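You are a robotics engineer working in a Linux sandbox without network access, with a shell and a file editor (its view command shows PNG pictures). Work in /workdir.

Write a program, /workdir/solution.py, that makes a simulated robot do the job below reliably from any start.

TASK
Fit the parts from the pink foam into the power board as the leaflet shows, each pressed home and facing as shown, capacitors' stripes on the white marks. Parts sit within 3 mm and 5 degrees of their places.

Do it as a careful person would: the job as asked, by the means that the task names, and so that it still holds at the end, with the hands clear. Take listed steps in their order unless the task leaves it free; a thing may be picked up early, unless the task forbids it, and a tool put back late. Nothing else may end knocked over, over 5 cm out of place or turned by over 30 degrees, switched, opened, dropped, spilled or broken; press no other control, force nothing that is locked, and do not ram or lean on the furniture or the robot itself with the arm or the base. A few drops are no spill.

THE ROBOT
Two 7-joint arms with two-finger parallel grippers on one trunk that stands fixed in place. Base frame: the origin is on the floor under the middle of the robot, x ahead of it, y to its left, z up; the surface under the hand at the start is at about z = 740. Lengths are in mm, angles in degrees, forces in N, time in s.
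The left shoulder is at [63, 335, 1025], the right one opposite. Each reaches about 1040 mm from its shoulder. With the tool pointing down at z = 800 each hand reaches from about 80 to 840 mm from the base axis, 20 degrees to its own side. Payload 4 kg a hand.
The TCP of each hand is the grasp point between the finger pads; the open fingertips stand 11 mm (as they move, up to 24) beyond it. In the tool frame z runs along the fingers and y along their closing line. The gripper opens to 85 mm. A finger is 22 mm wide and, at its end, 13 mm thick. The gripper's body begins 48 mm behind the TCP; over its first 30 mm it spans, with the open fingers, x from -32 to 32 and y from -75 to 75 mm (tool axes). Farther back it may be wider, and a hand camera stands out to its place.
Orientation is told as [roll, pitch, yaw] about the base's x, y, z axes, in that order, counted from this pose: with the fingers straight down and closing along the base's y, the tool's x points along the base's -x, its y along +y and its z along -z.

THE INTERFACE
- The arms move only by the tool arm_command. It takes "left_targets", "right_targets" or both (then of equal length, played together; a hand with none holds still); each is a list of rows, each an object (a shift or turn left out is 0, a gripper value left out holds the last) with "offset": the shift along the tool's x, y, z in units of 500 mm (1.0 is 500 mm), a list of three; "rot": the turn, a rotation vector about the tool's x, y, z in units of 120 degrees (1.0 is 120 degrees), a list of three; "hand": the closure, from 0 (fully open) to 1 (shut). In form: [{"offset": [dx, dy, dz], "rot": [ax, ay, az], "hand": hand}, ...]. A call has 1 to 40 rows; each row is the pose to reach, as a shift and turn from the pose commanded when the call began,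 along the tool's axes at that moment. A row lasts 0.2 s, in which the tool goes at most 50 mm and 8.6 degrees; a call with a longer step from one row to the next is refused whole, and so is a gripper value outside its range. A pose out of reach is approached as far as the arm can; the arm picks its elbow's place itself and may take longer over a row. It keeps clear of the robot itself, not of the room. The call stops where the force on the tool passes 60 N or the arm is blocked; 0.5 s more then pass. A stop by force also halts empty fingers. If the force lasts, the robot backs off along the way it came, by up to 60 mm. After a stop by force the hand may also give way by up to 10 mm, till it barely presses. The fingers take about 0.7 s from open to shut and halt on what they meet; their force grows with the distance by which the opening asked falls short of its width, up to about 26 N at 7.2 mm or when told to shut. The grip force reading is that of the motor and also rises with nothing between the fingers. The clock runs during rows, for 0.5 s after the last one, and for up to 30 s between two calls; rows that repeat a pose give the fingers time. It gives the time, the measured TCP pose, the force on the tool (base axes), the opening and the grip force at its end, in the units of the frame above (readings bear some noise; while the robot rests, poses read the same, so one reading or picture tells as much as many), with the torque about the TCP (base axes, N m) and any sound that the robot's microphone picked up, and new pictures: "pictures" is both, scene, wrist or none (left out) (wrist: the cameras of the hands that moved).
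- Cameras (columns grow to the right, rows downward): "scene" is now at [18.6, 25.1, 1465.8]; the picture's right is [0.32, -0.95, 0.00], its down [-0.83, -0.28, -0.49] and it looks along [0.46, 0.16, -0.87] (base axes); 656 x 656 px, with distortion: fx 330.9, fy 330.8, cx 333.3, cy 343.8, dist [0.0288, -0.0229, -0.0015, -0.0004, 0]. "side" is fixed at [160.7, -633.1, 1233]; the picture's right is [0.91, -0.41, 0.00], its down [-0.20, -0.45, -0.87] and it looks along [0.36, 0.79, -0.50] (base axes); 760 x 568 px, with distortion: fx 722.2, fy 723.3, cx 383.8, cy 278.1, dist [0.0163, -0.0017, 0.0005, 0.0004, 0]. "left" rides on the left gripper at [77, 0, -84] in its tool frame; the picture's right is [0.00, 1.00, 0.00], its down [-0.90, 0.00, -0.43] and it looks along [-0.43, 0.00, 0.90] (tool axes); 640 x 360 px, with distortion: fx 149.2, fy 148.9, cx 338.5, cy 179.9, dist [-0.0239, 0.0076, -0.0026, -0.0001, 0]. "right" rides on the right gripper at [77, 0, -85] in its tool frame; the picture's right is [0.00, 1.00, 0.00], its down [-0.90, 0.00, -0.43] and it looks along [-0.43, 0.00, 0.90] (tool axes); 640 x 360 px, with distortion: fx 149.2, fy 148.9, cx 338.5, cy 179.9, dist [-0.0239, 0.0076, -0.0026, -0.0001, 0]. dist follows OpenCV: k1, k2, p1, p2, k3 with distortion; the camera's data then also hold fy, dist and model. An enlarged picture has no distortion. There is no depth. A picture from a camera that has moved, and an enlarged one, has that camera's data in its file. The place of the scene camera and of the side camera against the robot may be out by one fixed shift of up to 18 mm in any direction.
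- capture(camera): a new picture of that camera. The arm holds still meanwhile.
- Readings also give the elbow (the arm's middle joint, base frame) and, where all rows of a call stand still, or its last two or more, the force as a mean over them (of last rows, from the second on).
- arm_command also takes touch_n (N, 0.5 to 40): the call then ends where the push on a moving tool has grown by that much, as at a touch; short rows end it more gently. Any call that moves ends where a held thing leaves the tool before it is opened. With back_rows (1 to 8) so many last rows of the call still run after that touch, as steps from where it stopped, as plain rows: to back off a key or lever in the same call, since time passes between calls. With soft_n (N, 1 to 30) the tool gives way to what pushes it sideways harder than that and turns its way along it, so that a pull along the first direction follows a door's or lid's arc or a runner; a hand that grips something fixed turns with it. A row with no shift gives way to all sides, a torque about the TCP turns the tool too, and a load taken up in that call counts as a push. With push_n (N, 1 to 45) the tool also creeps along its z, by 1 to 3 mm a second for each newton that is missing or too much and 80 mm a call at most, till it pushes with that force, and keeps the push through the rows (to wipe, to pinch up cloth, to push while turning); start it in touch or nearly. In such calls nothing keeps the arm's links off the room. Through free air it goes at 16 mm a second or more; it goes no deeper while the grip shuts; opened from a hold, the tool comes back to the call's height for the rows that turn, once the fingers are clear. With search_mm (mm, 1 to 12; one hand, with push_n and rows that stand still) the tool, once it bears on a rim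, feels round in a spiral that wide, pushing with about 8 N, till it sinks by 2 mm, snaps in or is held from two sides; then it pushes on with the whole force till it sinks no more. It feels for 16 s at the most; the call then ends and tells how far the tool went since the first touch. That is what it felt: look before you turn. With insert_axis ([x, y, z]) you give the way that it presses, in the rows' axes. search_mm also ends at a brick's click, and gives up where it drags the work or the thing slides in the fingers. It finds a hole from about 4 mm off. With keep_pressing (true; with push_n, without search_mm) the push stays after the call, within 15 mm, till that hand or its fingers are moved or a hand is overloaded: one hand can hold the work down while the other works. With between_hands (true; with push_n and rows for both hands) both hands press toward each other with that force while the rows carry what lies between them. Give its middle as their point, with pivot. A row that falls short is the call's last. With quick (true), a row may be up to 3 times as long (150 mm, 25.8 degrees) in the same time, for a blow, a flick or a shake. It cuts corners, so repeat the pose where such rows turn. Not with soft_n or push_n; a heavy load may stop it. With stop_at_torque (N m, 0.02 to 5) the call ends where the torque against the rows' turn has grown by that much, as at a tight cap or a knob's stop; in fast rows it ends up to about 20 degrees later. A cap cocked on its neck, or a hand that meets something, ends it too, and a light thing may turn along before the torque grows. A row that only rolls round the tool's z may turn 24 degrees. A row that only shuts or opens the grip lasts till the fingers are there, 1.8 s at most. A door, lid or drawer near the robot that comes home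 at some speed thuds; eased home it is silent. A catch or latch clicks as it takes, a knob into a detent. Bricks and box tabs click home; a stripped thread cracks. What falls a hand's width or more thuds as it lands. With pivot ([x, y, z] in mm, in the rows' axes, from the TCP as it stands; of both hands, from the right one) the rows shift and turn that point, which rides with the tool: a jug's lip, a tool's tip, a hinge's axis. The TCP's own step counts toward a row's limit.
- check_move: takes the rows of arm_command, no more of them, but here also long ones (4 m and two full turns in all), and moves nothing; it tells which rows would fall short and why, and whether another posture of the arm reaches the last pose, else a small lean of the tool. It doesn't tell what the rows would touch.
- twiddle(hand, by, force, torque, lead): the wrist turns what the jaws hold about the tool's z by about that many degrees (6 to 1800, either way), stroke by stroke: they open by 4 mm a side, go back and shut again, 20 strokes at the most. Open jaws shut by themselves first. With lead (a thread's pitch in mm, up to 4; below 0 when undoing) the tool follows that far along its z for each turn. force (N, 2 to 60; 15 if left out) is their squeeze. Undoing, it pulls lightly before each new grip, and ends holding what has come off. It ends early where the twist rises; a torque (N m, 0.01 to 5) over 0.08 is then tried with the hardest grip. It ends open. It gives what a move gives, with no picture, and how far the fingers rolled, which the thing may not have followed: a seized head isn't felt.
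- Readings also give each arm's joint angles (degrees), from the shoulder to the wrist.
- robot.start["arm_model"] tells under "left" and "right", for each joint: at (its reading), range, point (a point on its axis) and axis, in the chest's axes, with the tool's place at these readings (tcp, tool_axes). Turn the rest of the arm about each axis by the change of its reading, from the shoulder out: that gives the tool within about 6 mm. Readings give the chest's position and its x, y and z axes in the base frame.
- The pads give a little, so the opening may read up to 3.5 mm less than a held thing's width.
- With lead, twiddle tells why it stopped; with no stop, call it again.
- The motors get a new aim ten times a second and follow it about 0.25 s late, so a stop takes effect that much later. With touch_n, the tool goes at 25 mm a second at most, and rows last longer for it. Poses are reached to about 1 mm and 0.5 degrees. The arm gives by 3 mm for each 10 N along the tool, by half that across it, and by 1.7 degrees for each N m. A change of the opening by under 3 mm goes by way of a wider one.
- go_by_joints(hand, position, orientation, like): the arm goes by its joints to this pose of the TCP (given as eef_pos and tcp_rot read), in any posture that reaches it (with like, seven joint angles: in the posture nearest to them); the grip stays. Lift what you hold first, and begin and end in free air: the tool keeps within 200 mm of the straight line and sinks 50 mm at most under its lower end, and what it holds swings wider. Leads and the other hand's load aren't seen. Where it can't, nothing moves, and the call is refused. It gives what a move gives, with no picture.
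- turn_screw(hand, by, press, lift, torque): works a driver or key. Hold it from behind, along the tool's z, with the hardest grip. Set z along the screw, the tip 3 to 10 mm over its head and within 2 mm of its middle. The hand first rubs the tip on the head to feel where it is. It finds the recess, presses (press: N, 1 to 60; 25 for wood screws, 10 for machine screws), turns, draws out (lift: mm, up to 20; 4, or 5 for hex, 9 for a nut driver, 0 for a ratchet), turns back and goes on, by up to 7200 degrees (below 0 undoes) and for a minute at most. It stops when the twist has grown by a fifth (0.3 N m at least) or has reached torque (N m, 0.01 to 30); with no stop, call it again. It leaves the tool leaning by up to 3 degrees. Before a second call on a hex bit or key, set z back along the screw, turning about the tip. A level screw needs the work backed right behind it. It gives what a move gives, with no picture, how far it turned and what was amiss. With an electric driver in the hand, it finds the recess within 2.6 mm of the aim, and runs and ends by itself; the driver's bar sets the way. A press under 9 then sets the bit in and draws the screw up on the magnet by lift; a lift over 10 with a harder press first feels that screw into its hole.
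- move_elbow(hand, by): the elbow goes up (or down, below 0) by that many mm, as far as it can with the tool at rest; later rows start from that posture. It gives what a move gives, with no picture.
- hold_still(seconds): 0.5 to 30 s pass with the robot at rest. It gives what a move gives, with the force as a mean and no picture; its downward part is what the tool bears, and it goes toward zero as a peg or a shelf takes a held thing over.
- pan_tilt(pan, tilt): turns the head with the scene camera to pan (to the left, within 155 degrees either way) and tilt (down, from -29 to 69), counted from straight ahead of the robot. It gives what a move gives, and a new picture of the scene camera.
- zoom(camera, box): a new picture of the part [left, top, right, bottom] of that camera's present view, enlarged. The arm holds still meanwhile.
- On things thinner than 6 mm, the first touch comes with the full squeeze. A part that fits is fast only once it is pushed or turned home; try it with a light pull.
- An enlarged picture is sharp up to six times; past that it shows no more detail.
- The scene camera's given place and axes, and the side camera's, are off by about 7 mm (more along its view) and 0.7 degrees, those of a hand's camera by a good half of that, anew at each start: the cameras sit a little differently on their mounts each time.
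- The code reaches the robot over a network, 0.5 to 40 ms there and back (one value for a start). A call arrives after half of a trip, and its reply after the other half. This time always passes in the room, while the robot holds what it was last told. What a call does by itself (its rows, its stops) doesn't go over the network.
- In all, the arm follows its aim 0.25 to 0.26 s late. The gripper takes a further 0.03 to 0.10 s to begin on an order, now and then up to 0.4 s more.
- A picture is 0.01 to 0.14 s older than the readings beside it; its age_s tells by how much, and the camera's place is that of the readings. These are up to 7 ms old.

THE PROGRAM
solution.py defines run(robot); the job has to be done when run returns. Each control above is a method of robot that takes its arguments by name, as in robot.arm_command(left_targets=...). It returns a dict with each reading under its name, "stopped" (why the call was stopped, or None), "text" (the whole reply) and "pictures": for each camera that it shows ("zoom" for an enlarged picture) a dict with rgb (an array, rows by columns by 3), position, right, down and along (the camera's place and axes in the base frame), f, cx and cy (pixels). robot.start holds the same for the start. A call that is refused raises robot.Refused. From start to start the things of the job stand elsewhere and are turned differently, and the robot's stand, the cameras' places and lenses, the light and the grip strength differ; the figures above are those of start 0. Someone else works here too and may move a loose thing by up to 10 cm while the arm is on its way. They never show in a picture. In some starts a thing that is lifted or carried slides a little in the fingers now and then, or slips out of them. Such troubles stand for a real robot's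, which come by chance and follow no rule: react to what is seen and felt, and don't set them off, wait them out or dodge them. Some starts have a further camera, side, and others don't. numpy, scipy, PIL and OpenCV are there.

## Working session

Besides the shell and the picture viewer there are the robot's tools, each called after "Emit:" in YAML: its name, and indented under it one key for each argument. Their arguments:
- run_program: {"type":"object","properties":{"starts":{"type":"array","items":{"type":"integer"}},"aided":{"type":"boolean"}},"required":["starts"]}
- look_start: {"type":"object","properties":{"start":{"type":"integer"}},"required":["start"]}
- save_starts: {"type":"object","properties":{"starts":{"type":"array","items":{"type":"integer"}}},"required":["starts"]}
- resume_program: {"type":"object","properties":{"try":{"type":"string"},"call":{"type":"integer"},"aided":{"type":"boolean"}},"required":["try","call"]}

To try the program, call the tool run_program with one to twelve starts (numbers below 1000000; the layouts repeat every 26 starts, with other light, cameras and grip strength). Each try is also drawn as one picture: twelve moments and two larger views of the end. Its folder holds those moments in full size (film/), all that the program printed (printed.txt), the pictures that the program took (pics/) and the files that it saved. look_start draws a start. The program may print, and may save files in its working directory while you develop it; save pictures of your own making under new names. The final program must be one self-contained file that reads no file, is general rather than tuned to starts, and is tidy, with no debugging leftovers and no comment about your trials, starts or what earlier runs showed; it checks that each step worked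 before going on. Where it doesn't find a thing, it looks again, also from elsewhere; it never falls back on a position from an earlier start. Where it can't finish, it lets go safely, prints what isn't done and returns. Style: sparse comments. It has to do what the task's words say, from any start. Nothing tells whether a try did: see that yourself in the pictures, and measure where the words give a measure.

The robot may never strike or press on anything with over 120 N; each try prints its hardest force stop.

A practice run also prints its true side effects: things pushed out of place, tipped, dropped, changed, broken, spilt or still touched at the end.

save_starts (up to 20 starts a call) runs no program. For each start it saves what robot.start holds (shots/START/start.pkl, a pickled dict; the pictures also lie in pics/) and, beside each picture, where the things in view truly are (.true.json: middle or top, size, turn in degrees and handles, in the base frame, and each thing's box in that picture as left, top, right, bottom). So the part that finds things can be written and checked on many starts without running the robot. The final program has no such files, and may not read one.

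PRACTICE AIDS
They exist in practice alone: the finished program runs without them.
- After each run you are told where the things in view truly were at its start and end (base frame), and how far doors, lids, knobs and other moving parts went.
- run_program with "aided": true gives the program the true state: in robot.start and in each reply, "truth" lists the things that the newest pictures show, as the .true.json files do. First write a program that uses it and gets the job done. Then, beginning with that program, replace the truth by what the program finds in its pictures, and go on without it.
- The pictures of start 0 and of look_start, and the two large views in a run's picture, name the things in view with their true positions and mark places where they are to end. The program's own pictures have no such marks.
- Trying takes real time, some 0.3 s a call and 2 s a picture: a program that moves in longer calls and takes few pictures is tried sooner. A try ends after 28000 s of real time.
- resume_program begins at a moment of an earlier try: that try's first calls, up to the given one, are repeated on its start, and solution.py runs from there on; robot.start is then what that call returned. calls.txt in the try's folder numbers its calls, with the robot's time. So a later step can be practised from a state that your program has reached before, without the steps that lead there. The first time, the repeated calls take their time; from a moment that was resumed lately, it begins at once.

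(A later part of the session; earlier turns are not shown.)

```bash
cd /workdir; cat src/c_fit.py; cat dev/harness.py
```

```text
# ---------------------------------------------------------------- fitting models to pictures

RANDOM = np.random.default_rng(0)
SLANTS, CHANCE = 8, 0.12
BOUNCES = np.log([(1, 1, 1), (1, 1, 1), (0.88, 1.02, 1.1), (1.28, 0.86, 0.87), (1.2, 1.0, 0.7)])


def colour_bins(rgb):
    coarse = (np.sqrt(np.clip(rgb, 0, 255) + 20.0) * 2.9 - 12.9).astype(np.int32)
    return (coarse[..., 0] * 36 + coarse[..., 1]) * 36 + coarse[..., 2]


def density(rgb):
    counts = np.bincount(colour_bins(rgb).ravel(), minlength=36 ** 3).astype(np.float32)
    return ndimage.gaussian_filter(counts.reshape(36, 36, 36), 0.55, truncate=2).ravel() / max(counts.sum(), 1)


def paint_density(colour, darkest, gloss, n=80000):
    shade = 1.25 * darkest ** RANDOM.random((n, 1))
    shade[::6] = 1.25 * darkest * RANDOM.uniform(0.45, 1, shade[::6].shape)
    tint = RANDOM.normal(0, 0.025, (n, 3)) + BOUNCES[RANDOM.integers(0, len(BOUNCES), n)] * RANDOM.random((n, 1)) ** 2
    matt = shade * colour * np.exp(tint * np.clip(1.6 - shade, 0.5, 1.2))
    sheen = gloss * shade ** 0.4 * np.exp(tint + RANDOM.normal(0, 0.85, (n, 1)))
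    return density((matt ** 2.2 + sheen ** 2.2) ** (1 / 2.2) + RANDOM.normal(0, 2.5, (n, 3)))


DENSITY = {name: paint_density(*paint) for name, paint in PAINTS.items()}


def surroundings(pixels):
    """The density of colours that are no part: those given, also in shadow, and a little of any."""
    pixels = pixels[::max(len(pixels) // 4000, 1)]
    return density(np.vstack([pixels, pixels, pixels * 0.8, pixels * 0.6])) + 3e-5


def likeness(bins, paints, background, rivals=()):
    """From -1 to 1: how much more the pixels look like one of the paints than like the background or a rival."""
    own = np.max([DENSITY[paint][bins] for paint in paints], 0)
    other = np.max([background[bins]] + [DENSITY[paint][bins] for paint in rivals], 0)
    return (own - other) / (own + other)


def blur(image, pixels):
    return cv2.GaussianBlur(image, (0, 0), max(pixels, 0.3))


class Window:
    """A small square picture from the eye, centred on a target, with step mm to a pixel there."""

    def __init__(self, eye, target, reach, step, right=None):
        along = unit(target - eye)
        right = np.cross(along, Z if abs(along[2]) < 0.8 else X) if right is None else right
        self.right = right = unit(right - along * (along @ right))
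        self.eye, self.step, self.half = eye, step, int(reach / step)
        self.size, self.range = 2 * self.half + 1, np.linalg.norm(target - eye)
        f = self.range / step
        K = np.array([[f, 0, self.half], [0, f, self.half], [0, 0, 1]]) @ [right, np.cross(along, right), along]
        self.matrix, self.to_ray = np.c_[K, -K @ eye], np.linalg.inv(K)

    def draw(self, solids):
        """For each pixel the inverse depth, the index of the solid in front (else -1) and its normal."""
        n = self.size
        near, owner, normal = np.zeros((n, n), np.float32), np.full((n, n), -1), np.zeros((n, n, 3), np.float32)
        for index, solid in enumerate(solids):
            q = solid.corners @ self.matrix[:, :3].T + self.matrix[:, 3]
            low, high = np.zeros(2, int), np.full(2, n)
            if q[:, 2].min() > 1:
                uv = q[:, :2] / q[:, 2:]
                low, high = np.clip(uv.min(0), 0, n).astype(int), np.clip(uv.max(0) + 1, 0, n).astype(int)
            above = solid.planes[:, :3] @ self.eye + solid.planes[:, 3] + 1e-7
            front = above > 0
            if (low >= high).any() or not front.any():
                continue
            a, b, c = (-(solid.planes[:, :3] @ self.to_ray).T / above).astype(np.float32)[..., None, None]
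            u, v = (np.arange(low[k], high[k], dtype=np.float32) for k in (0, 1))
            s = a * u + (b * v[:, None] + c)
            enter, cut = s[front], np.s_[low[1]:high[1], low[0]:high[0]]
            first = enter.min(0)
            hit = (first > s[~front].max(0)) & (first > near[cut])
            near[cut][hit], owner[cut][hit] = first[hit], index
            normal[cut][hit] = solid.planes[front, :3][enter[:, hit].argmin(0)]
        return near, owner, normal


def slopes(image):
    return cv2.Sobel(image, -1, 1, 0), cv2.Sobel(image, -1, 0, 1)


def stencil(kind, eye, band, count, step, covers=(), right=None):
    """Probes of a part seen from the eye (in its frame): place, channel and signed weight. Also how rich the view is.

    Channel 0 tells edges, 1 any paint of the part, and the next ones one paint each. The last ones
    tell edges by their slant, and are used if the picture's right is given.
    """
    window = Window(eye, kind.middle, 1.08 * kind.radius + 2.5 * band, step, right)
    near, owner, normal = window.draw(kind.solids)
    paint = np.array([kind.paints.index(solid.paint) for solid in kind.solids] + [-1])[owner]
    patch = 2 * paint + np.array([solid in kind.marks for solid in kind.solids] + [False])[owner]
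    edges = np.zeros(near.shape, np.float32)
    for a, b in ((np.s_[1:], np.s_[:-1]), (np.s_[:, 1:], np.s_[:, :-1])):
        jump = np.abs(near[a] - near[b]) * window.range ** 2 > 1.5 + 3 * step
        edge = (patch[a] != patch[b]) | jump | (paint[a] >= 0) & ((normal[a] * normal[b]).sum(-1) < 0.8)
        edges[a] = np.maximum(edges[a], edge)
        edges[b] = np.maximum(edges[b], edge)
    wide = band / step
    inside = (owner >= 0).astype(np.float32)
    layers = [blur(edges, 0.4 * wide), inside] + [(paint == k).astype(np.float32) for k in range(len(kind.paints))]
    weights = np.array([layer - share * blur(layer, wide) for layer, share in zip(layers, [1] + [0.9] * 9)])
    weights[0] *= 0.5 * np.abs(weights[1:]).sum() / np.abs(weights[0]).sum() if right is None else 1.5 * wide
    spread = (blur(near, wide) + 1e-9 / window.range) / (blur(inside, wide) + 1e-9)
    near = np.where(owner >= 0, near, spread)
    total = np.abs(weights).sum()
    if covers:
        front, cover, _ = window.draw(covers)
        clutter = np.array([solid.paint != 'ground' for solid in covers] + [False])[cover]
        hidden = ((front > near) | clutter & (owner < 0)).astype(np.uint8)
        weights *= cv2.dilate(hidden, np.ones((2 * int(wide / 2) + 3,) * 2)) == 0
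    sums = np.cumsum(np.abs(weights), dtype=float)
    picks = np.searchsorted(sums, (np.arange(count) + RANDOM.random(count)) * sums[-1] / count)
    channel, v, u = np.unravel_index(np.minimum(picks, len(sums) - 1), weights.shape)
    points = eye + np.c_[u, v, np.ones(count)] @ window.to_ray.T / near[v, u, None]
    weight = np.sign(weights[channel, v, u]) * sums[-1] / total / count
    if right is not None:
        du, dv = slopes(blur(edges, 1))
        slant = np.arctan2(blur(2 * du * dv, 0.7 * wide), blur(du * du - dv * dv, 0.7 * wide))[v, u] / (2 * np.pi)
        channel = np.where(channel, channel, len(layers) + np.rint(slant * SLANTS) % SLANTS)
    probes = [part.astype(np.float32) for part in (np.c_[points, np.ones(count)].T, channel, weight)]
    return probes, total * step ** 2 / (30 * band * kind.radius)


class Sight:
    """What one view shows around a point, in the channels of a kind's stencils."""

    def __init__(self, view, kind, centre, slack=6, others=()):
        self.view, self.kind = view, kind
        scale = view.scale(centre)
        reach = 1.25 * kind.radius + slack + 6
        self.window = window = Window(view.pose.p, centre, reach, max(0.9 / scale, reach / 85))
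        H, size = view.matrix[:, :3] @ window.to_ray, (window.size,) * 2
        warp = lambda image, **border: cv2.warpPerspective(
            image, H, size, flags=cv2.INTER_LINEAR | cv2.WARP_INVERSE_MAP, **border)
        self.rgb = warp(blur(view.rgb, 0.4 * window.step * scale), borderMode=cv2.BORDER_REPLICATE)
        seen = warp(np.ones(view.rgb.shape[:2], np.float32)) > 0.99
        self.covers = view.covers + list(others)
        far = np.hypot(*(np.indices(size) - window.half)) * window.step > kind.radius + slack / 2
        bins, around = colour_bins(self.rgb), far & seen
        for paint in kind.paints:
            alike = around & (DENSITY[paint][bins] > 2e-4)
            if alike.sum() < 0.25 * around.sum():
                around &= ~alike
        background = surroundings(self.rgb[around])
        du, dv = slopes(blur(np.log(self.rgb + np.float32(25)), 0.7))
        across = np.array([np.sqrt(((du * np.cos(a) + dv * np.sin(a)) ** 2).mean(-1))
                           for a in np.arange(SLANTS) * np.pi / SLANTS])
        edges = np.vstack([across.max(0)[None], (across - np.roll(across, SLANTS // 2, 0)).clip(0)])
        edges = 2 * edges / (edges + 0.25) - 1
        maps = [edges[0], likeness(bins, kind.paints, background)]
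        maps += [likeness(bins, [paint], background, [p for p in kind.paints if p != paint and {p, paint} != {'white', 'metal'}])
                 for paint in kind.paints] + list(edges[1:])
        seen[[0, -1]] = seen[:, [0, -1]] = False
        self.maps, self.seen = np.array(maps, np.float32), seen

    def soften(self, mm):
        self.stack = np.vstack([blur(layer, mm / self.window.step) * self.seen for layer in self.maps])

    def probes(self, pose, band, count):
        """The stencil of the part at a pose. Readies the picture for it."""
        back, band = pose.inv(), max(band, 1.6 * self.window.step)
        self.soften(0.3 * band)
        return stencil(self.kind, back(self.window.eye), band, count, max(band / 2.5, self.kind.radius / 45),
                       [solid.placed(back) for solid in self.covers], back.R @ self.window.right)

    def score(self, frames, points, channel, weight):
        """How well the probes agree with the picture, for each of the 4 x 4 frames."""
        q = (self.window.matrix @ frames).astype(np.float32) @ points
        v = np.clip(q[:, 1] / q[:, 2], 0, self.window.size - 1) + channel * self.window.size
        return (cv2.remap(self.stack, q[:, 0] / q[:, 2], v, cv2.INTER_LINEAR) * weight).sum(-1)


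def frames_of(kind, turns, middles):
    frames = np.tile(np.eye(4), (len(middles), 1, 1))
    frames[:, :3, :3], frames[:, :3, 3] = turns, middles - turns @ kind.middle
    return frames


def sphere(n):
    z, a = 1 - (2 * np.arange(n) + 1) / n, np.arange(n) * np.pi * (3 - 5 ** 0.5)
    return np.c_[np.sqrt(1 - z * z) * np.cos(a), np.sqrt(1 - z * z) * np.sin(a), z]


DIRECTIONS = sphere(200)


def rough_score(kind, sights, turns, middles):
    band = 1 + kind.radius / 16
    if kind.stencils is None:
        made = [stencil(kind, kind.middle + 280 * d, band, 160, kind.radius / 26)[0] for d in DIRECTIONS]
        kind.stencils = [np.array(part) for part in zip(*made)]
    frames, total = frames_of(kind, turns, middles), 0
    for sight in sights:
        pick = (((sight.window.eye - middles)[:, None] @ turns)[:, 0] @ DIRECTIONS.T).argmax(1)
        total += sight.score(frames, *(part[pick] for part in kind.stencils))
    return total / len(sights)


def search(kind, sights, spot, floor, n=2400):
    """The best pose of a part near a spot, with no other guess. floor gives the height that bears it."""
    for sight in sights:
        sight.soften(0.6 + kind.radius / 50)
    rests = Rotation.from_rotvec([[0, 0, 0], [180, 0, 0], [0, 90, 0], [0, -90, 0]] + 2 * [[90, 0, 0], [-90, 0, 0]],
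                                 degrees=True)[RANDOM.integers(0, 8, n)]
    spin = lambda: Rotation.from_rotvec(RANDOM.uniform(0, 2 * np.pi, (n, 1)) * Z)
    turns = (spin() * (rests * spin() if kind.rolls else rests)).as_matrix()
    odd = np.arange(n) % 3 == 0
    turns[odd] = Rotation.from_quat(RANDOM.normal(size=(odd.sum(), 4))).as_matrix()
    middles = spot + RANDOM.normal(0, 1 + kind.radius / 6, (n, 3))
    drop = -(turns[:, 2] @ (kind.hull.corners - kind.middle).T).min(1)
    levels = floor(middles + RANDOM.normal(0, 8, (n, 3)))
    sunk = (turns[:, 2, 2] > 0.9) * RANDOM.choice([0, PIN], n)
    middles[:, 2] = levels + drop - sunk + odd * RANDOM.uniform(0, 4, n)
    scores = rough_score(kind, sights, turns, middles)
    for keep, brood, size in ((90, 10, 1.0), (50, 14, 0.75), (24, 22, 0.55), (12, 30, 0.4), (5, 50, 0.25)):
        order, kept = np.argsort(-scores)[:600], []
        while len(order) and len(kept) < keep:
            kept.append(order[0])
            alike = np.einsum('nij,ij->n', turns[order], turns[order[0]]) > 1 + 2 * np.cos(np.radians(18))
            order = order[~alike | (np.linalg.norm(middles[order] - middles[order[0]], axis=1) > 4)]
        parents = np.repeat(kept, brood)
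        twist = Rotation.from_rotvec(RANDOM.normal(0, size, (len(parents), 3)) * [7, 7, 10], degrees=True)
        new = twist.as_matrix() @ turns[parents], middles[parents] + RANDOM.normal(0, size * (1 + kind.radius / 20), (len(parents), 3))
        scores = np.r_[scores[kept], rough_score(kind, sights, *new)]
        turns, middles = np.vstack([turns[kept], new[0]]), np.vstack([middles[kept], new[1]])
    frame = frames_of(kind, turns, middles)[scores.argmax()]
    return Pose(frame[:3, 3], frame[:3, :3]), scores.max()


SPREAD, FINE = (2, 2, 2, 6, 6, 8), (0.4, 0.4, 0.4, 1, 1, 1)


def refine(kind, sights, pose, spread=SPREAD, axes=np.eye(3), bands=(2.0, 1.2, 0.8), pull=0.002, least_shown=0.75):
    """Improves a pose by the cross-entropy method. spread is its doubt along and about the axes."""
    spread, start = np.array(spread, float), pose(kind.middle)
    mean, cover = np.zeros(6), np.eye(6)

    def frames(x):
        twist = Rotation.from_rotvec((x[:, 3:] * spread[3:]) @ axes.T, degrees=True).as_matrix()
        return frames_of(kind, twist @ pose.R, start + (x[:, :3] * spread[:3]) @ axes.T)

    def pose_at(x):
        frame = frames(x[None])[0]
        return Pose(frame[:3, 3], frame[:3, :3])

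    for band in bands:
        probes = [sight.probes(pose_at(mean), band, 1800 // (len(sights) + 1) + 200)[0] for sight in sights]
        shown = max(sum(np.abs(weight).sum() for _, _, weight in probes), least_shown * len(sights))
        agree = lambda f: sum(sight.score(f, *probe) for sight, probe in zip(sights, probes)) / shown
        for _ in range(5):
            x = RANDOM.normal(size=(40, 6)) @ np.linalg.cholesky(cover).T
            x = mean + np.vstack([x, -x])
            best = x[np.argsort(pull * (x ** 2).sum(1) - agree(frames(x)))[:14]]
            cover = 0.45 * cover + 0.55 * (best - mean).T @ (best - mean) / len(best) + 1e-5 * np.eye(6)
            mean = best.mean(0)
        cover = 1.5 * cover
    return pose_at(mean), float(agree(frames(mean[None]))[0])


def lookalikes(kind, pose, turns_over):
    """Poses in which the part fills nearly the same room."""
    spins = [turn(Z, a) for a in (range(0, 360, 45) if kind.rolls else (0, 180) if kind.faces else (0,))]
    if turns_over:
        size, swaps = kind.high - kind.low, []
        for R in Rotation.create_group('O').as_matrix():
            if np.abs(np.abs(R) @ size - size).max() < 0.25 * size.max() and \
                    not any(np.allclose(R, other @ turn(Z, 180)) or kind.rolls and np.allclose(R @ Z, other @ Z)
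                            for other in swaps):
                swaps.append(R)
        spins = [swap @ spin for swap in swaps for spin in spins]
    return [pose @ Pose(kind.middle - R @ kind.middle, R) for R in spins]


def evidence(kind, sights, pose):
    """How much of a part the pictures bear out, beyond chance."""
    frames, total = frames_of(kind, pose.R[None], pose(kind.middle)[None]), 0
    for sight in sights:
        probes, richness = sight.probes(pose, 1.0, 4000)
        total += richness * (sight.score(frames, *probes)[0] - CHANCE * np.abs(probes[2]).sum())
    return total / len(sights)


def cross_spins(kind, sights, pose):
    """The four spins of a can in which the cross on its top lies as in the pictures, if it is seen."""
    spins, darkness = np.arange(-44, 45, 2), 0
    angles, radii = np.radians(spins[:, None, None] + np.arange(45, 360, 90)[:, None]), np.linspace(0.2, 0.6, 7) * kind.high[1]
    arms = np.stack([radii * np.cos(angles), radii * np.sin(angles), 0 * radii * angles + kind.height], -1)
    shifts = np.array(list(itertools.product(*[np.linspace(-0.75, 0.75, 7)] * 2, [0])))
    for sight in sights:
        if angle(sight.window.eye - pose(kind.height * Z), pose.R[:, 2]) < 68:
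            grey, scale = np.log(sight.view.rgb[..., 1] + np.float32(25)), sight.view.scale(pose.p)
            ridges = np.clip(blur(grey, 0.5 * scale) - blur(grey, 0.12 * scale), -0.1, 0.1)
            uv = sight.view.project(pose(arms.reshape(-1, 3) + shifts[:, None])).astype(np.float32)
            found = cv2.remap(ridges, uv, None, cv2.INTER_LINEAR).reshape(len(shifts), len(spins), -1).mean(-1).max(0)
            darkness = darkness + found - np.median(found)
    if np.max(darkness) < 0.025:
        return []
    return [pose @ Pose(R=turn(Z, spins[darkness.argmax()] + a)) for a in (0, 90, 180, 270)]


def settle(kind, sights, pose, turns_over=True, trust=0.0, spread=SPREAD, axes=np.eye(3), **options):
    """The best fit from a pose and its lookalikes, its score, and by how much it beats those that face otherwise.

    Fits near the pose have a lead of trust.
    """
    def ranked(fits):
        lead = lambda other: trust * (differ(kind, pose, other) < 40) / (1 + (pose.gap(other)[0] / 4) ** 2)
        least = max(score for _, score in fits) - 0.12
        return sorted(((other, evidence(kind, sights, other) + lead(other)) for other, score in fits if score > least),
                      key=lambda fit: -fit[1])

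    shakes = RANDOM.normal(size=(3, 6)).clip(-1.5, 1.5) * spread
    starts = lookalikes(kind, pose, turns_over) + [
        pose.turned(from_rotvec(axes @ x[3:]), pose(kind.middle)).moved(axes @ x[:3]) for x in (*shakes, *-shakes)]
    fits, spread = ranked([refine(kind, sights, start, spread, axes, (2.0, 1.2), **options) for start in starts]), 0.4 * np.array(spread)
    best, score = refine(kind, sights, fits[0][0], np.maximum(spread, FINE), axes, (1.1, 0.8), **options)
    spins = cross_spins(kind, sights, best) if kind.rolls else []
    if spins:
        fits = ranked([refine(kind, sights, spin, FINE, axes, (0.9,), **options) for spin in spins])
        best = fits[0][0]
    return best, score, fits[0][1] - max((merit for other, merit in fits if differ(kind, best, other) > 50), default=0)


def differ(kind, a, b):
    """The angle between two poses of a part, but for a half turn that changes nothing."""
    return min(a.gap(b)[1], 180 if kind.faces else a.gap(b @ Pose(R=turn(Z, 180)))[1])
"""Development harness: runs the job with logging and fit overlays."""
import sys, os, time, pickle, traceback; sys.path.insert(0,'/workdir/dev')
import load, spy
load.load(globals())
np.set_printoptions(precision=1,suppress=True,linewidth=200)
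KEY={k:n for n,k in KINDS.items()}
_run=run; S=None; COUNT=[0]; CTX=[]; SHOTS=[]
def ev(*a):
    S.log('>>',*a)
    with open('events.txt','a') as f: print('#%d'%S.n,*a,file=f)
def ov(sight,kind,pose,label,size=200):
    view=sight.view; reach=kind.radius*1.25+4
    w=Window(view.pose.p,pose(kind.middle),reach,reach/(size//2)*0.9999)
    im=cv2.warpPerspective(view.rgb,view.matrix[:,:3]@w.to_ray,(w.size,)*2,flags=cv2.INTER_CUBIC|cv2.WARP_INVERSE_MAP)
    near,owner,normal=w.draw([s.placed(pose) for s in kind.solids])
    e=np.zeros(near.shape,bool)
    for a,b in((np.s_[1:],np.s_[:-1]),(np.s_[:,1:],np.s_[:,:-1])):
        e[a]|=(owner[a]!=owner[b])|((owner[a]>=0)&((normal[a]*normal[b]).sum(-1)<0.8))
    im[e]=(im[e]*0.5+np.array([255,0,255])*0.5).astype(np.uint8)
    cv2.putText(im,label,(2,12),0,0.4,(0,0,0),3); cv2.putText(im,label,(2,12),0,0.4,(255,255,255),1)
    return im[:size,:size]
def dump(name,kind,sights,pose0,pose,kw):
    """What is needed to repeat a fit offline."""
    vs=[dict(file=s.view.file,fix=(s.view.lens.fix.p,s.view.lens.fix.R),gain=s.view.lens.gain,told=(s.view.told.p,s.view.told.R),f=s.view.f,centre=s.view.centre,
             covers=[(c.corners.astype(np.float32),c.paint,c.planes.astype(np.float32)) for c in s.covers]) for s in sights]
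    with open('fits.pkl','ab') as f: pickle.dump(dict(name=name,n=S.n,kind=KEY[kind],views=vs,pose0=(pose0.p,pose0.R),pose=(pose.p,pose.R),kw=kw),f)
_settle=settle
def settle(kind,sights,pose,turns_over=True,*a_,**kw):
    kw.update(zip(('trust','spread','axes'),a_))
    t=time.process_time(); r=_settle(kind,sights,pose,turns_over,**kw); name=CTX[-1]
    d=pose.inv()@r[0]
    ev(' fit',name,KEY[kind],'score %.2f margin %.2f'%r[1:],'mid',r[0](kind.middle),'z',(r[0].R[:,2]*10),'d',d(kind.middle)-kind.middle,rotvec(d.R),'cpu %.1f'%(time.process_time()-t))
    os.makedirs('fit',exist_ok=True)
    cv2.imwrite('fit/%04d_%s_%s.jpg'%(S.n,name,KEY[kind]),np.hstack([ov(s,kind,r[0],'%d %s %.2f %.2f'%(S.n,name[:4],*r[1:])) for s in sights])[...,::-1])
    dump(name,kind,sights,pose,r[0],dict(kw,turns_over=turns_over))
    return r
_refine=refine
def refine(kind,sights,pose,*a,**kw):
    r=_refine(kind,sights,pose,*a,**kw)
    if CTX and sys._getframe(1).f_code.co_name in('pick','has_slid'):
        name=sys._getframe(1).f_code.co_name; d=pose.inv()@r[0]
        ev(' fit',name,KEY[kind],'score %.2f'%r[1],'d',d(kind.middle)-kind.middle,rotvec(d.R))
        os.makedirs('fit',exist_ok=True)
        cv2.imwrite('fit/%04d_%s_%s.jpg'%(S.n,name,KEY[kind]),np.hstack([ov(s,kind,r[0],'%d %s %.2f'%(S.n,name[:4],r[1])) for s in sights])[...,::-1])
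        dump(name,kind,sights,pose,r[0],kw)
    return r
_view=View.__init__
def view_init(self,picture,*a,**k): _view(self,picture,*a,**k); self.file=S.zooms if S else 0
View.__init__=view_init
def wrapm(name,after=None):
    fn=getattr(Job,name)
    def w(self,*a,**k):
        if name=='fetch' and (COUNT[0]>TROUBLES or time.time()-S.t0>SECONDS): raise Enough()
        CTX.append(name); S.tag=name
        try: r=fn(self,*a,**k)
        except Trouble as e:
            if not getattr(e,'told',0): ev('TROUBLE in',name,type(e).__name__,e); e.told=1; COUNT[0]+=1
            raise
        finally: CTX.pop()
        if after: after(self,r,*a,**k)
        return r
    setattr(Job,name,w)
def stock(j,r,views):
    pickle.dump({a.side:(a.lens.fix.p,a.lens.fix.R,a.lens.gain) for a in j.arms},open('lens.pkl','wb'))
    b=j.bench; ev('stock',len(b.loose),'foam',b.foam.p,b.foam_size,'board',b.board.p,'%.1f'%heading(b.board.R[:,0]),'table %.1f'%b.table,' '.join('%s%.2f%s'%(KEY[p.kind],p.score,p.middle.round().astype(int)) for p in b.loose),'cpu %.0f'%time.process_time())
    g=Grid(b.foam.p+[0,60,0],(300,480),1.0); acc=np.zeros(g.shape+(3,),np.float32); wt=np.zeros(g.shape,np.float32)
    for v in views:
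        f=v.flatten(v.rgb,g,748); m=v.flatten((~v.silhouette(v.covers,5)).astype(np.float32),g,748)>.99
        ww=(m*np.exp(-(np.linalg.norm(g.points(740)-v.pose.p,axis=-1)-300)/8)).astype(np.float32); acc+=f*ww[...,None]; wt+=ww
    im=(acc/np.maximum(wt,1e-35)[...,None]).astype(np.uint8)
    for p in b.loose: cv2.polylines(im,[cv2.convexHull(((p.hull.corners[:,:2]-g.low)/g.step).astype(np.int32))],True,(255,0,255),1)
    im=np.rot90(im,1)[:,::-1].copy()
    for p in b.loose:
        c=(p.middle[:2]-g.low)/g.step; cv2.putText(im,KEY[p.kind],(int(g.shape[0]-c[1])+12,int(g.shape[1]-c[0])-8),0,.45,(255,255,255),1)
    cv2.imwrite('stock_%04d.jpg'%S.n,im[...,::-1])
    cv2.imwrite('relief_%04d.png'%S.n,np.rot90(np.clip((b.relief()-b.table)*1.5,0,255).astype(np.uint8),1)[:,::-1])
def planned(j,g,part,*a_):
    b=j.bench
    with open('plans.pkl','ab') as f: pickle.dump(dict(n=S.n,foam=(b.foam.p,b.foam.R),size=b.foam_size,board=(b.board.p,b.board.R),table=b.table,tall=cv2.imencode('.png',np.clip(b.tall,0,255).astype(np.uint8))[1],
        parts=[(KEY[p.kind],p.pose.p,p.pose.R) for p in b.loose],which=b.loose.index(part),fitted=list(b.fitted),arms=[(a.q,a.aim.p,a.aim.R) for a in j.arms],a=a_),f)
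    ev('plan',KEY[part.kind],'NONE' if g is None else f'{g.role} {g.arm.side} cost {g.cost:.1f} tilt {angle(g.pose.R[:,2],-Z):.0f} w {g.width:.1f}/{g.opening:.0f} at {g.pose.p}')
class Enough(Exception): pass
def fitted(j,r,index):
    ev('== fit',index,KEY[SLOTS[index][0]],'DONE' if index in j.bench.fitted else 'not yet','clock',S.clock,'cpu %.0f'%time.process_time(),'q3',j.left.q[2],j.right.q[2])
    if len(j.bench.fitted)>=LIMIT: raise Enough()
def held(j,r,*a):
    for arm in j.arms:
        if arm.load: ev(' held',arm.side,'w',arm.width,'at',arm.hold.p,'z',arm.hold.R[:,2]*10)
wrapm('take_stock',stock); wrapm('plan',planned); wrapm('fit',fitted); wrapm('pick',held); wrapm('hand_over',held)
_bs=best_shift
def best_shift(m,f,*a):
    r=_bs(m,f,*a)
    if sys._getframe(1).f_code.co_name=='check_holes': ev(' dots',len(m),len(f),r[1])
    return r
_ch=Job.check_holes
def ch(self,index,view):
    p=self.bench.board.p.copy(); r=_ch(self,index,view); ev(' holes',r,self.bench.board.p-p); return r
Job.check_holes=ch
_creep=Job.creep
def cr(self,arm,goal,*a):
    r=_creep(self,arm,goal,*a); ev(' creep',CTX[-1],'short %.1f'%r,'err',arm.pose.p-goal.p); return r
Job.creep=cr
wrapm('insert',lambda j,r,arm,index: ev(' insert',r,arm.side,'part at',j.bench.slot(index).inv()((arm.pose@arm.hold).p),S.last))
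for n in('prepare','inspect','put_down','measure','present','press','let_go','search_again','make_room','fetch','meeting','drag','stand_back','hold_foam'): wrapm(n)
FIRST={}; LIMIT=99; SECONDS=1e9; TROUBLES=99
def print(*a,**k):
    import builtins
    if k or not a[0].startswith('trying'): builtins.print(*a,**k)
    if not k: ev('PRINT',*a)
def run(robot):
    global S
    S=spy.Spy(robot)
    start=int(os.getcwd().split('start')[-1])
    if start in FIRST: ORDER[:]=[ORDER[k] for k in FIRST[start]]
    try: _run(S)
    except Enough: pass
    except Exception:
        ev('CRASH',traceback.format_exc()); print('CRASH')
    ev('end clock',S.clock,'real %.0f'%(time.time()-S.t0),'cpu %.0f'%time.process_time())
def resumed(robot,run_dir,call):
    """A job in the state of the last logged plan before a call of an earlier try."""
    global S
    d='/workdir/runs/'+run_dir; old=pickle.load(open(d+'/start.pkl','rb')); now=dict(robot.start)
    S=spy.Spy(robot); S.start=old; job=Job(S); S.start=now; job.note(now); b=job.bench; P=None
    with open(d+'/plans.pkl','rb') as f:
        while True:
            try: p=pickle.load(f)
            except EOFError: break
            if p['n']<=call: P=p
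    b.table=P['table']; b.foam,b.foam_size=Pose(*P['foam']),P['size']; b.set_board(Pose(*P['board'])); b.tall=cv2.imdecode(P['tall'],0).astype(np.float32)
    b.loose=[Part(KINDS[k],Pose(p,R),0.4) for k,p,R in P['parts']]; b.fitted={i:Part(SLOTS[i][0],b.slot(i)) for i in P['fitted']}
    L=pickle.load(open(d+'/lens.pkl','rb'))
    for a in job.arms: a.aim,a.opening=a.pose,a.width; p,R,a.lens.gain=L[a.side]; a.lens.fix=Pose(p,R)
    CTX.append('test')
    return job,b.loose[P['which']]
```

```bash
cd /workdir; cat src/b_view.py; cat dev/fake.py; cat dev/fk dev/ed.py dev/base.py dev/load.py
```

```text
# ---------------------------------------------------------------- pictures

class Lens:
    """How a camera really sits on its mount, against what is told."""

    def __init__(self):
        self.fix, self.gain = Pose(), 1.0


class View:
    def __init__(self, picture, lens, covers=()):
        self.rgb, self.lens, self.covers = picture['rgb'], lens, list(covers)
        axes = Rotation.from_matrix(np.array([picture['right'], picture['down'], picture['along']]).T)
        self.told = Pose(picture['position'], axes.as_matrix())
        self.f, self.centre = picture['f'], np.array([picture['cx'], picture['cy']])
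        self.size = np.array(self.rgb.shape[1::-1])

    @property
    def pose(self):
        return self.told @ self.lens.fix

    @cached_property
    def bins(self):
        return colour_bins(self.rgb).astype(np.uint16)

    @property
    def matrix(self):
        f, back = self.f * self.lens.gain, self.pose.inv()
        return np.array([[f, 0, self.centre[0]], [0, f, self.centre[1]], [0, 0, 1]]) @ np.c_[back.R, back.p]

    def project(self, points):
        M = self.matrix
        q = np.asarray(points, float) @ M[:, :3].T + M[:, 3]
        return q[..., :2] / np.maximum(q[..., 2:], 1e-3)

    def shows(self, points, margin=0):
        uv = self.project(points)
        return ((uv >= margin) & (uv <= self.size - 1 - margin)).all(-1)

    def rays(self, uv):
        xy = (np.asarray(uv, float) - self.centre) / (self.f * self.lens.gain)
        return np.concatenate([xy, np.ones_like(xy[..., :1])], -1) @ self.pose.R.T

    def on_level(self, uv, z):
        rays, eye = self.rays(uv), self.pose.p
        return eye + rays * (z - eye[2]) / np.minimum(rays[..., 2:], -1e-3)

    def scale(self, point):
        """Pixels per mm at a point."""
        return self.f / max(self.pose.inv()(point)[2], 1)

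    def silhouette(self, solids, margin=0):
        """The pixels that the solids take up."""
        mask = np.zeros(self.rgb.shape[:2], np.uint8)
        for solid in solids:
            ahead = solid.corners[self.pose.inv()(solid.corners)[:, 2] > 10]
            if len(ahead) > 2:
                cv2.fillConvexPoly(mask, cv2.convexHull(self.project(ahead).astype(np.int32)), 1)
        return cv2.dilate(mask, np.ones((2 * margin + 1,) * 2)) > 0

    def flatten(self, image, grid, z):
        """An image of this view as it lies on a level, with 0 where nothing is seen."""
        to_grid = np.array([[grid.step, 0, grid.low[0]], [0, grid.step, grid.low[1]], [0, 0, z], [0, 0, 1]])
        H = self.matrix @ to_grid
        flat = cv2.warpPerspective(image, H, grid.shape[::-1], flags=cv2.INTER_LINEAR | cv2.WARP_INVERSE_MAP)
        flat[H[2, 0] * np.arange(grid.shape[1]) + H[2, 1] * np.arange(grid.shape[0])[:, None] + H[2, 2] <= 0] = 0
        return flat


def stitch(pictures):
    """One picture from several enlarged ones that a camera took from one place."""
    f = min(picture['f'] for picture in pictures)
    spans = np.array([(np.array([(0, 0), picture['rgb'].shape[1::-1]]) - (picture['cx'], picture['cy'])) * f / picture['f']
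                      for picture in pictures])
    low, size = spans[:, 0].min(0), (spans[:, 1].max(0) - spans[:, 0].min(0)).astype(int)
    total = 0
    for picture, span in zip(pictures, spans):
        rows, columns = (np.minimum(np.arange(n), np.arange(n)[::-1]) + 1.0 for n in picture['rgb'].shape[:2])
        weight = np.outer(rows, columns).astype(np.float32)[..., None]
        shift = np.c_[np.eye(2) * f / picture['f'], span[0] - low]
        total = total + cv2.warpAffine(np.dstack([picture['rgb'] * weight, weight]), shift, tuple(size.tolist()))
    rgb = np.rint(total[..., :3] / np.maximum(total[..., 3:], 1e-6)).astype(np.uint8)
    return dict(pictures[0], rgb=rgb, f=f, cx=-low[0], cy=-low[1])


class Grid:
    """Cells on the table: columns run along x, rows along y."""

    def __init__(self, centre, reach, step):
        self.low, self.step = np.asarray(centre[:2]) - reach, step
        self.shape = tuple(int(n) for n in (np.ones(2) * reach * 2 / step + 1)[::-1])

    def points(self, z=0.0):
        rows, columns = np.indices(self.shape)
        return np.dstack([self.at(rows, columns), np.broadcast_to(z, self.shape)])

    def at(self, rows, columns):
        return self.low + self.step * np.stack([columns, rows], -1)

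    def cells(self, points):
        index = np.rint((np.asarray(points)[..., :2] - self.low) / self.step).astype(int)
        return np.clip(index[..., 1], 0, self.shape[0] - 1), np.clip(index[..., 0], 0, self.shape[1] - 1)


def hue_mask(rgb, low, high, saturation, value=40):
    h, s, v = cv2.split(cv2.cvtColor(rgb, cv2.COLOR_RGB2HSV))
    return ((h.astype(int) * 2 - low) % 360 <= (high - low) % 360) & (s >= saturation) & (v >= value)


def pinkish(rgb):
    return hue_mask(rgb, 335, 14, 30, 110) & ~hue_mask(rgb, 335, 14, 150)


def orange(rgb):
    return hue_mask(rgb, 22, 44, 140, 70)


def printed_board(rgb):
    return orange(rgb) | (rgb.min(-1) > 0.7 * rgb.max(-1)) & (rgb[..., 0] > 110)


def find_dots(view, centre, ground):
    """Pixels of the small dark holes in a level face of the given colour."""
    grid = Grid(centre, 160, 0.4)
    red = view.flatten(view.rgb[..., 0].astype(np.float32), grid, centre[2])
    plain = view.flatten(ground(view.rgb).astype(np.float32), grid, centre[2])
    blur = lambda image, mm: cv2.GaussianBlur(image, (0, 0), mm / grid.step)
    dark = 1 - blur(red, 0.8) / (blur(red, 2.5) + 1)
    ring = np.hypot(*np.mgrid[-10:11, -10:11]) * grid.step
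    ring = ((ring > 2.8) & (ring < 4)).astype(np.float32)
    ringed = cv2.filter2D(plain, -1, ring / ring.sum()) > 0.6
    rows, columns = np.nonzero((dark == cv2.dilate(dark, np.ones((7, 7)))) & (dark > 0.2) & ringed)
    found = []
    for r, c in zip(rows, columns):
        patch = dark[r - 1:r + 2, c - 1:c + 2]
        if patch.shape != (3, 3):
            continue
        slope = np.array([patch[1, 2] - patch[1, 0], patch[2, 1] - patch[0, 1]]) / 2
        cross = (patch[2, 2] + patch[0, 0] - patch[0, 2] - patch[2, 0]) / 4
        bend = np.array([[patch[1] @ [1, -2, 1], cross], [cross, patch[:, 1] @ [1, -2, 1]]])
        if np.linalg.det(bend) > 0.19 * np.trace(bend) ** 2:
            found.append([*(grid.at(r, c) - np.linalg.solve(bend, slope) * grid.step), centre[2]])
    found = np.reshape(found, (-1, 3))
    return view.project(found[view.shows(found, 8)])


def best_shift(moving, fixed, reach, tolerance):
    """The shift that lays most of the moving points on fixed ones, and how many."""
    shifts = (fixed[None] - moving[:, None]).reshape(-1, 2)
    shifts = shifts[np.linalg.norm(shifts, axis=1) < reach]
    if not len(shifts):
        return np.zeros(2), 0
    near = np.linalg.norm(shifts[None] - shifts[:, None], axis=2) / tolerance
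    best = np.clip(1 - near ** 2, 0, 1).sum(1).argmax()
    return shifts[near[best] < 1].mean(0), int((near[best] < 1).sum())


def calibrate(views, centre, ground):
    """Finds the mount of a camera from the holes of one face, seen from all sides. Gives the face's height."""
    lens, dots = views[0].lens, [find_dots(view, centre, ground) for view in views]

    def spots(x):
        lens.fix, lens.gain = Pose(x[:3], from_rotvec(x[3:6])), 1 + x[6] / 100
        return [view.on_level(uv, centre[2] + x[7])[:, :2] for view, uv in zip(views, dots)]

    def misses(x, groups):
        points = np.vstack(spots(x))
        counts = np.bincount(groups)
        means = np.c_[np.bincount(groups, points[:, 0]), np.bincount(groups, points[:, 1])] / counts[:, None]
        return (points - means[groups])[counts[groups] > 1].ravel()

    x, usual = np.zeros(8), np.array([4, 4, 4, 0.5, 0.5, 0.5, 0.2, 15])
    for reach, tolerance in ((20, 2.4), (5, 1.5), (1, 0.8)):
        known, groups = np.zeros((0, 2)), []
        for points in spots(x):
            for point in points + best_shift(points, known, reach, tolerance)[0]:
                gaps = np.linalg.norm(known - point, axis=1)
                if len(gaps) and gaps.min() < tolerance:
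                    groups.append(gaps.argmin())
                else:
                    groups.append(len(known))
                    known = np.vstack([known, point])
        groups = np.array(groups, int)
        if len(groups) - len(known) < 30:
            spots(np.zeros(8))
            raise Trouble('too few holes were seen to calibrate a camera')
        x = least_squares(lambda x: np.r_[misses(x, groups), 0.15 * x / usual], x, loss='cauchy',
                          f_scale=tolerance / 4).x
    spots(x)
    return centre[2] + x[7]
"""Kinematic stand-in for the robot, to test planning and routing without vision."""
from data2 import *
import json, collections, traceback
class Refused(Exception): pass
class FakeRobot:
    Refused=Refused
    def __init__(s,start):
        s.start=start; s.ch={h:Chain(start,h) for h in('left','right')}; s.q={h:np.array(start[h+'_joint angles']) for h in s.ch}
        s.aim={h:s.ch[h].forward(s.q[h])[0] for h in s.ch}; s.w={h:85. for h in s.ch}; s.t=0; s.job=None; s.jumps=0; s.ext=[]; s.near=1e9
    def reply(s,text='',stopped=None):
        r={'stopped':stopped,'text':text}
        for h in s.ch:
            p=s.aim[h]; r[h+'_eef_pos']=p.p; r[h+'_tcp_rot']=Rotation.from_matrix(p.R@TOOL_DOWN).as_euler('xyz',degrees=True); r[h+'_joint angles']=s.q[h]; r[h+'_width']=s.w[h]; r[h+'_ft_force']=[0,0,0]
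        return r
    def links(s,h):
        return s.ch[h].links(s.q[h])
    def hands(s,h,pose):
        o='left' if h=='right' else 'right'
        if np.linalg.norm(pose.p-s.aim[o].p)>330: return
        P=(s.aim[o].inv()@pose)(hand_points(s.w[h],np.s_[4:])); B=hand_boxes(s.w[o])
        d=np.linalg.norm(np.maximum(np.maximum(B[:,:,0]-P[:,None],P[:,None]-B[:,:,1]),0),axis=-1).min()
        if d<4: print('   FAKE: hands %.0f'%d,h,pose.p,[f.name for f in traceback.extract_stack()[-7:-3]])
    def arm_command(s,**kw):
        h='left' if 'left_targets' in kw else 'right'; rows=kw[h+'_targets']; base=last=s.aim[h]; s.t+=0.5+0.2*len(rows); assert 0<len(rows)<=40
        for row in rows:
            pose=base@Pose(np.array(row['offset'])*500,from_rotvec(np.array(row['rot'])*120)); d,a=pose.gap(last); assert d<=50 and a<=8.6,(d,a)
            for t in(.5,1):
                mid=Pose(last.p+(pose.p-last.p)*t,from_rotvec(rotvec(pose.R@last.R.T)*t)@last.R); q=s.ch[h].follow(s.q[h],mid)
                if q is None or np.abs(q).max()>175 or q[3]>145 or abs(q[5])>117: print('   FAKE: falls short',h,q,pose.p,[(f.name,f.lineno) for f in traceback.extract_stack()[-6:-2]]); s.aim[h]=last; return s.reply(stopped='short')
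                s.q[h]=q
            last=pose; s.ext.append(s.q[h])
            gap=np.linalg.norm(s.links('left')[:,None]-s.links('right'),axis=-1).min(); s.hands(h,pose)
            if gap<min(s.near,115): print('   FAKE: links %.0f'%(gap//10*10),h,np.unravel_index(cdist(s.links('left'),s.links('right')).argmin(),(21,21)),s.aim['left'].p,s.aim['right'].p,pose.p,s.q[h],[f.name for f in traceback.extract_stack()[-7:-2]])
            s.near=min(s.near,gap)
        s.aim[h]=last
        if 'hand' in rows[-1]:
            s.w[h]=85*(1-rows[-1]['hand']); j=s.job
            if s.w[h]<1:
                for p in j.bench.loose+[a.load for a in j.arms if a.load]:
                    pose=next((s.aim[a.side]@a.hold for a in j.arms if a.load is p),p.pose); pts=(last.inv()@pose)(p.kind.skin)
                    if np.linalg.norm(pts.mean(0)-[0,0,22])<p.kind.radius+12:
                        m,w,_=contact(pts,fingertip(20))
                        if abs(m)<5: s.w[h]=max(s.w[h],w)
        if 'search_mm' in kw: s.aim[h]=last.moved(-(PIN+2.5)*Z); s.t+=2; return s.reply('snap','sank')
        return s.reply()
    def move_elbow(s,hand,by):
        ch,q=s.ch[hand],s.q[hand]; s.t+=2
        for _ in range(60):
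            pose,pts,axes=ch.forward(q); J=np.vstack([np.cross(axes,pose.p-pts).T/300,axes.T]); n=np.linalg.svd(J)[2][-1]
            c=[ch.follow(q+k*n,s.aim[hand]) for k in(3,-3)]; c=[x for x in c if x is not None and np.abs(x).max()<175]
            best=max(c+[q],key=lambda x:ch.forward(x)[1][3][2])
            if best is q: break
            q=best
        s.q[hand]=q; return s.reply()
    def go_by_joints(s,hand,position,orientation,like):
        s.jumps+=1; print('   FAKE: jump',hand,s.q[hand],s.aim[hand].p,[f.name for f in traceback.extract_stack()[-5:-2]]); goal=upright(position,orientation[2]); q=np.array(like,float)
        for _ in range(5): q=s.ch[hand].follow(q,goal) if s.ch[hand].follow(q,goal) is not None else q+[0,0,0,0,0,0,20]
        s.q[hand]=q; s.aim[hand]=goal; return s.reply()
class FakeJob(Job):
    def look(s,*a): s.robot.t+=.1
    def look_wide(s,*a): pass
    def recognise(s,*a): pass
    def measure(s,*a): pass
    def check_holes(s,*a): return True
    def search_again(s): s.overview(np.zeros(3))
    def prepare(s,first):
        n=len(s.overview(np.zeros(3))); a=len(s.circle(s.left,s.bench.board.p,CALIBRATION)); s.park(s.left); b=len(s.circle(s.right,s.bench.foam.p,CALIBRATION))
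        if (n,a,b)!=(7,6,6): print('   views',n,a,b)
    def plan(s,part,index=None):
        g=Job.plan(s,part,index); s.story.append(KEY[part.kind]+':'+('NONE' if g is None else g.role[0]+g.arm.side[0].upper()+'%.0f'%g.cost)); return g
    def drag(s,part): s.story.append('DRAG'); return Job.drag(s,part)
    def creep(s,arm,goal,touch=5):
        s.line(arm,goal.moved({2.5:3,3:4,12:5.4,5:0,8:6*(sys._getframe(1).f_code.co_name=='hold_foam')}[touch]*Z),step=3); return 0
    def hold_foam(s,*a):
        t=time.process_time(); r=Job.hold_foam(s,*a); s.story.append('HOLD%d/%.1fs'%(bool(r),time.process_time()-t)); return r
Bench.sights=lambda *a,**k:[1]
def refine(kind,sights,pose,*a,**k): return pose,1
def settle(kind,sights,pose,*a,**k): return pose,1,1
import data; data.refine=refine; data.settle=settle
def layout(s,donor=None):
    B=pickle.load(open(f'/tmp/bench{donor or s}.pkl','rb')); start=pickle.load(open(f'/workdir/shots/{s}/start.pkl','rb'))
    r=FakeRobot(start); job=r.job=FakeJob(r); job.story=[]; foam,board=Pose(*B['foam']),Pose(*B['board']); d=np.zeros(3)
    if donor:
        T=[t for f in glob.glob(f'/workdir/shots/{s}/pics/*.true.json') for j in [json.load(open(f))] for t in (j['things'] if isinstance(j,dict) else j)]
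        b=[t for t in T if 'board' in t['name']][0]; board=Pose([*b['centre'][:2],770],turn(Z,b['yaw']))
        d=(np.array([t for t in T if 'rect' in t['name']][0]['centre'])-[20,25,0]-foam.p)*[1,1,0]
    b=job.bench; b.foam,b.foam_size=foam.moved(d),B['size']; b.set_board(board); sh=np.rint(d[1::-1]/2).astype(int); b.tall=np.roll(B['tall'].astype(np.float32),sh,(0,1)); b.bare=np.roll(B['bare'],sh,(0,1))
    b.loose=[Part(KINDS[k],Pose(p+d,R)) for k,p,R in B['parts']]
    for p in b.loose:
        if not donor and abs(p.pose.R[2,2])<0.15 or donor:
            pts=p.pose(p.kind.skin); p.pose=p.pose.moved(max((b.floor[b.grid.cells(pts)]-pts[:,2])[p.kind.skin[:,2]>0].max(),0)*Z*(abs(p.pose.R[2,2])<0.15)*(np.ptp(b.floor[b.grid.cells(pts)])<1))
    return job
if __name__=='__main__':
    for a in sys.argv[1:]:
        s=int(a); t=time.process_time(); job=layout(s,None if s in S12 else 2); print('==',s,flush=True)
        try: job.work()
        except Trouble as e: print('   stopped',e)
        except Exception: traceback.print_exc()
        E=np.array(job.robot.ext)
        print('  ',len(job.bench.fitted),'t %.0f cpu %.0f'%(job.robot.t,time.process_time()-t),'arms gap %.0f'%job.robot.near,'j3 %.0f..%.0f j5 %.0f..%.0f'%(E[:,2].min(),E[:,2].max(),E[:,4].min(),E[:,4].max()),' '.join(job.story),flush=True)
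cd /workdir/dev; A="${@:1:$(($#/2))}"; B="${@:$(($#/2+1))}"; (OMP_NUM_THREADS=1 python3 fake.py $A > /tmp/a.txt 2>&1 &  OMP_NUM_THREADS=1 python3 fake.py $B > /tmp/b.txt 2>&1; wait); cat /tmp/a.txt /tmp/b.txt | uniq -c | sed 's/^ *//; s/ j3.*j5 [-0-9.]*//; s/ [A-Z0-9]*:gR[012]\b//g' | cut -c1-260
def sub(p,*pairs):
    p='/workdir/'+p; s=open(p).read()
    for a,b in pairs:
        assert s.count(a)==1,(p,a,s.count(a))
        s=s.replace(a,b)
    open(p,'w').write(s)
def cut(p,a,b,new):
    """Replaces from the start of a up to the start of b."""
    p='/workdir/'+p; s=open(p).read(); assert s.count(a)==1,(a,s.count(a)); i=s.index(a); j=s.index(b,i+1) if b else len(s)
    open(p,'w').write(s[:i]+new+s[j:])
import time, os, pickle, json
import numpy as np
from scipy.spatial.transform import Rotation as Rot
R0=np.diag([-1.,1,-1])
def rpy(r): return Rot.from_euler('xyz',r,degrees=True).as_matrix()@R0
def Rz(a): return Rot.from_euler('z',a,degrees=True).as_matrix()
def Ry(a): return Rot.from_euler('y',a,degrees=True).as_matrix()
def Rx(a): return Rot.from_euler('x',a,degrees=True).as_matrix()
LOG=open('log.txt','a') if os.path.basename(os.path.dirname(os.getcwd()))=='runs' else None
def log(*a):
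    print(*a,file=LOG,flush=True)
CAM_P=np.array([77,0,-84.5]); CAM_R=np.array([[0,1,0],[-.902,0,-.4317],[-.4317,0,.902]])
class B:
    def __init__(s,robot):
        s.r=robot; s.last=robot.start; s.n=0; s.recs=[]
        s.cmd={h:s.pose(h) for h in('left','right')}
        s.cams={c:p for c,p in robot.start.get('pictures',{}).items()}
    def call(s,name,**kw):
        r=getattr(s.r,name)(**kw); s.n+=1
        if 'left_eef_pos' in r: s.last=r
        rec={k:v for k,v in r.items() if k not in('pictures',)}
        rec['pics']={c:{k:v for k,v in p.items() if k!='rgb'} for c,p in r['pictures'].items()}
        rec['n']=s.n; rec['name']=name; rec['kw']=kw; rec['pose']={h:s.pose(h) for h in('left','right')}; rec['tag']=getattr(s,'tag',None)
        with open('recs.pkl','ab') as f: pickle.dump(rec,f)
        return r
    def pose(s,h): return np.array(s.last[h+'_eef_pos']),rpy(s.last[h+'_tcp_rot'])
    def move(s,h,p,R=None,hand=None,hold=0,step=45,**kw):
        p0,Ra=s.cmd[h]; R=Ra if R is None else R; p=np.array(p,float)
        d=Ra.T@(p-p0); w=Rot.from_matrix(Ra.T@R).as_rotvec(degrees=True)
        n=max(1,int(np.ceil(max(np.linalg.norm(d)/step,np.linalg.norm(w)/8))))
        rows=[{'offset':list(d*min(k,n)/n/500),'rot':list(w*min(k,n)/n/120)} for k in range(1,n+1+hold)]
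        if hand is not None:
            for r in rows: r['hand']=hand
        r=s.call('arm_command',**{h+'_targets':rows},**kw)
        s.cmd[h]=(p,R)
        if r['stopped'] or np.linalg.norm(s.pose(h)[0]-p)>6 or 'push_n' in kw: s.cmd[h]=s.pose(h)
        er=Rot.from_matrix(s.pose(h)[1]@R.T).as_rotvec(degrees=True)
        log(s.n,'move',h,n,np.round(p,1),'err',np.round(s.pose(h)[0]-p,1),np.round(er,1),'F',r[h+'_ft_force'],'T',r[h+'_wrist_torque'],'w',r[h+'_width'],r[h+'_finger_force'],r['stopped'],r['clock'],s.extra(r))
        return r
    def extra(s,r):
        return [l for l in r['text'].split('\n') if not l.startswith(('left_','right_','chest','head','clock','left joints','right joints'))]
    def cam(s,h):
        p,R=s.pose(h); return p+R@CAM_P, CAM_R@R.T
    def zoom_at(s,h,P,z=5.9):
        if h in('left','right'): c,M=s.cam(h)
        else: k=s.cams[h]; c=k['position']; M=np.array([k['right'],k['down'],k['along']])
        k=s.cams[h]; H,W=k['rgb'].shape[:2]
        q=M@(np.array(P,float)-c); x,y=q[:2]/q[2]; r2=x*x+y*y; d=k['dist']; g=1+d[0]*r2+d[1]*r2*r2
        u=k['cx']+k['f']*x*g; v=k['cy']+k['f']*y*g
        w,hh=W/z/2,H/z/2
        u=np.clip(u,w,W-w); v=np.clip(v,hh,H-hh)
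        return s.call('zoom',camera=h,box=[int(u-w),int(v-hh),int(u+w),int(v+hh)])['pictures']['zoom']
    def view(s,h,P,dist,yaw,pitch=0,up=0,hold=1):
        R=Rz(yaw)@Ry(pitch)@R0
        ax=R@(CAM_R.T@np.array([0,-np.sin(np.radians(up)),np.cos(np.radians(up))]))
        c=np.array(P,float)-ax*dist
        return s.move(h,c-R@CAM_P,R,hold=hold)
def fine(b,h,p,R=None,tol=0.25,n=3):
    for k in range(n):
        e=np.array(p)-b.pose(h)[0]
        if np.linalg.norm(e)<tol: break
        b.move(h,b.cmd[h][0]+e,R,hold=1)
    return b.cmd[h][0]-p
import glob
def load(g,upto='z'):
    for f in sorted(glob.glob('/workdir/src/*.py')):
        if f.split('/')[-1][0]<=upto: exec(compile(open(f).read(),f,'exec'),g)
```

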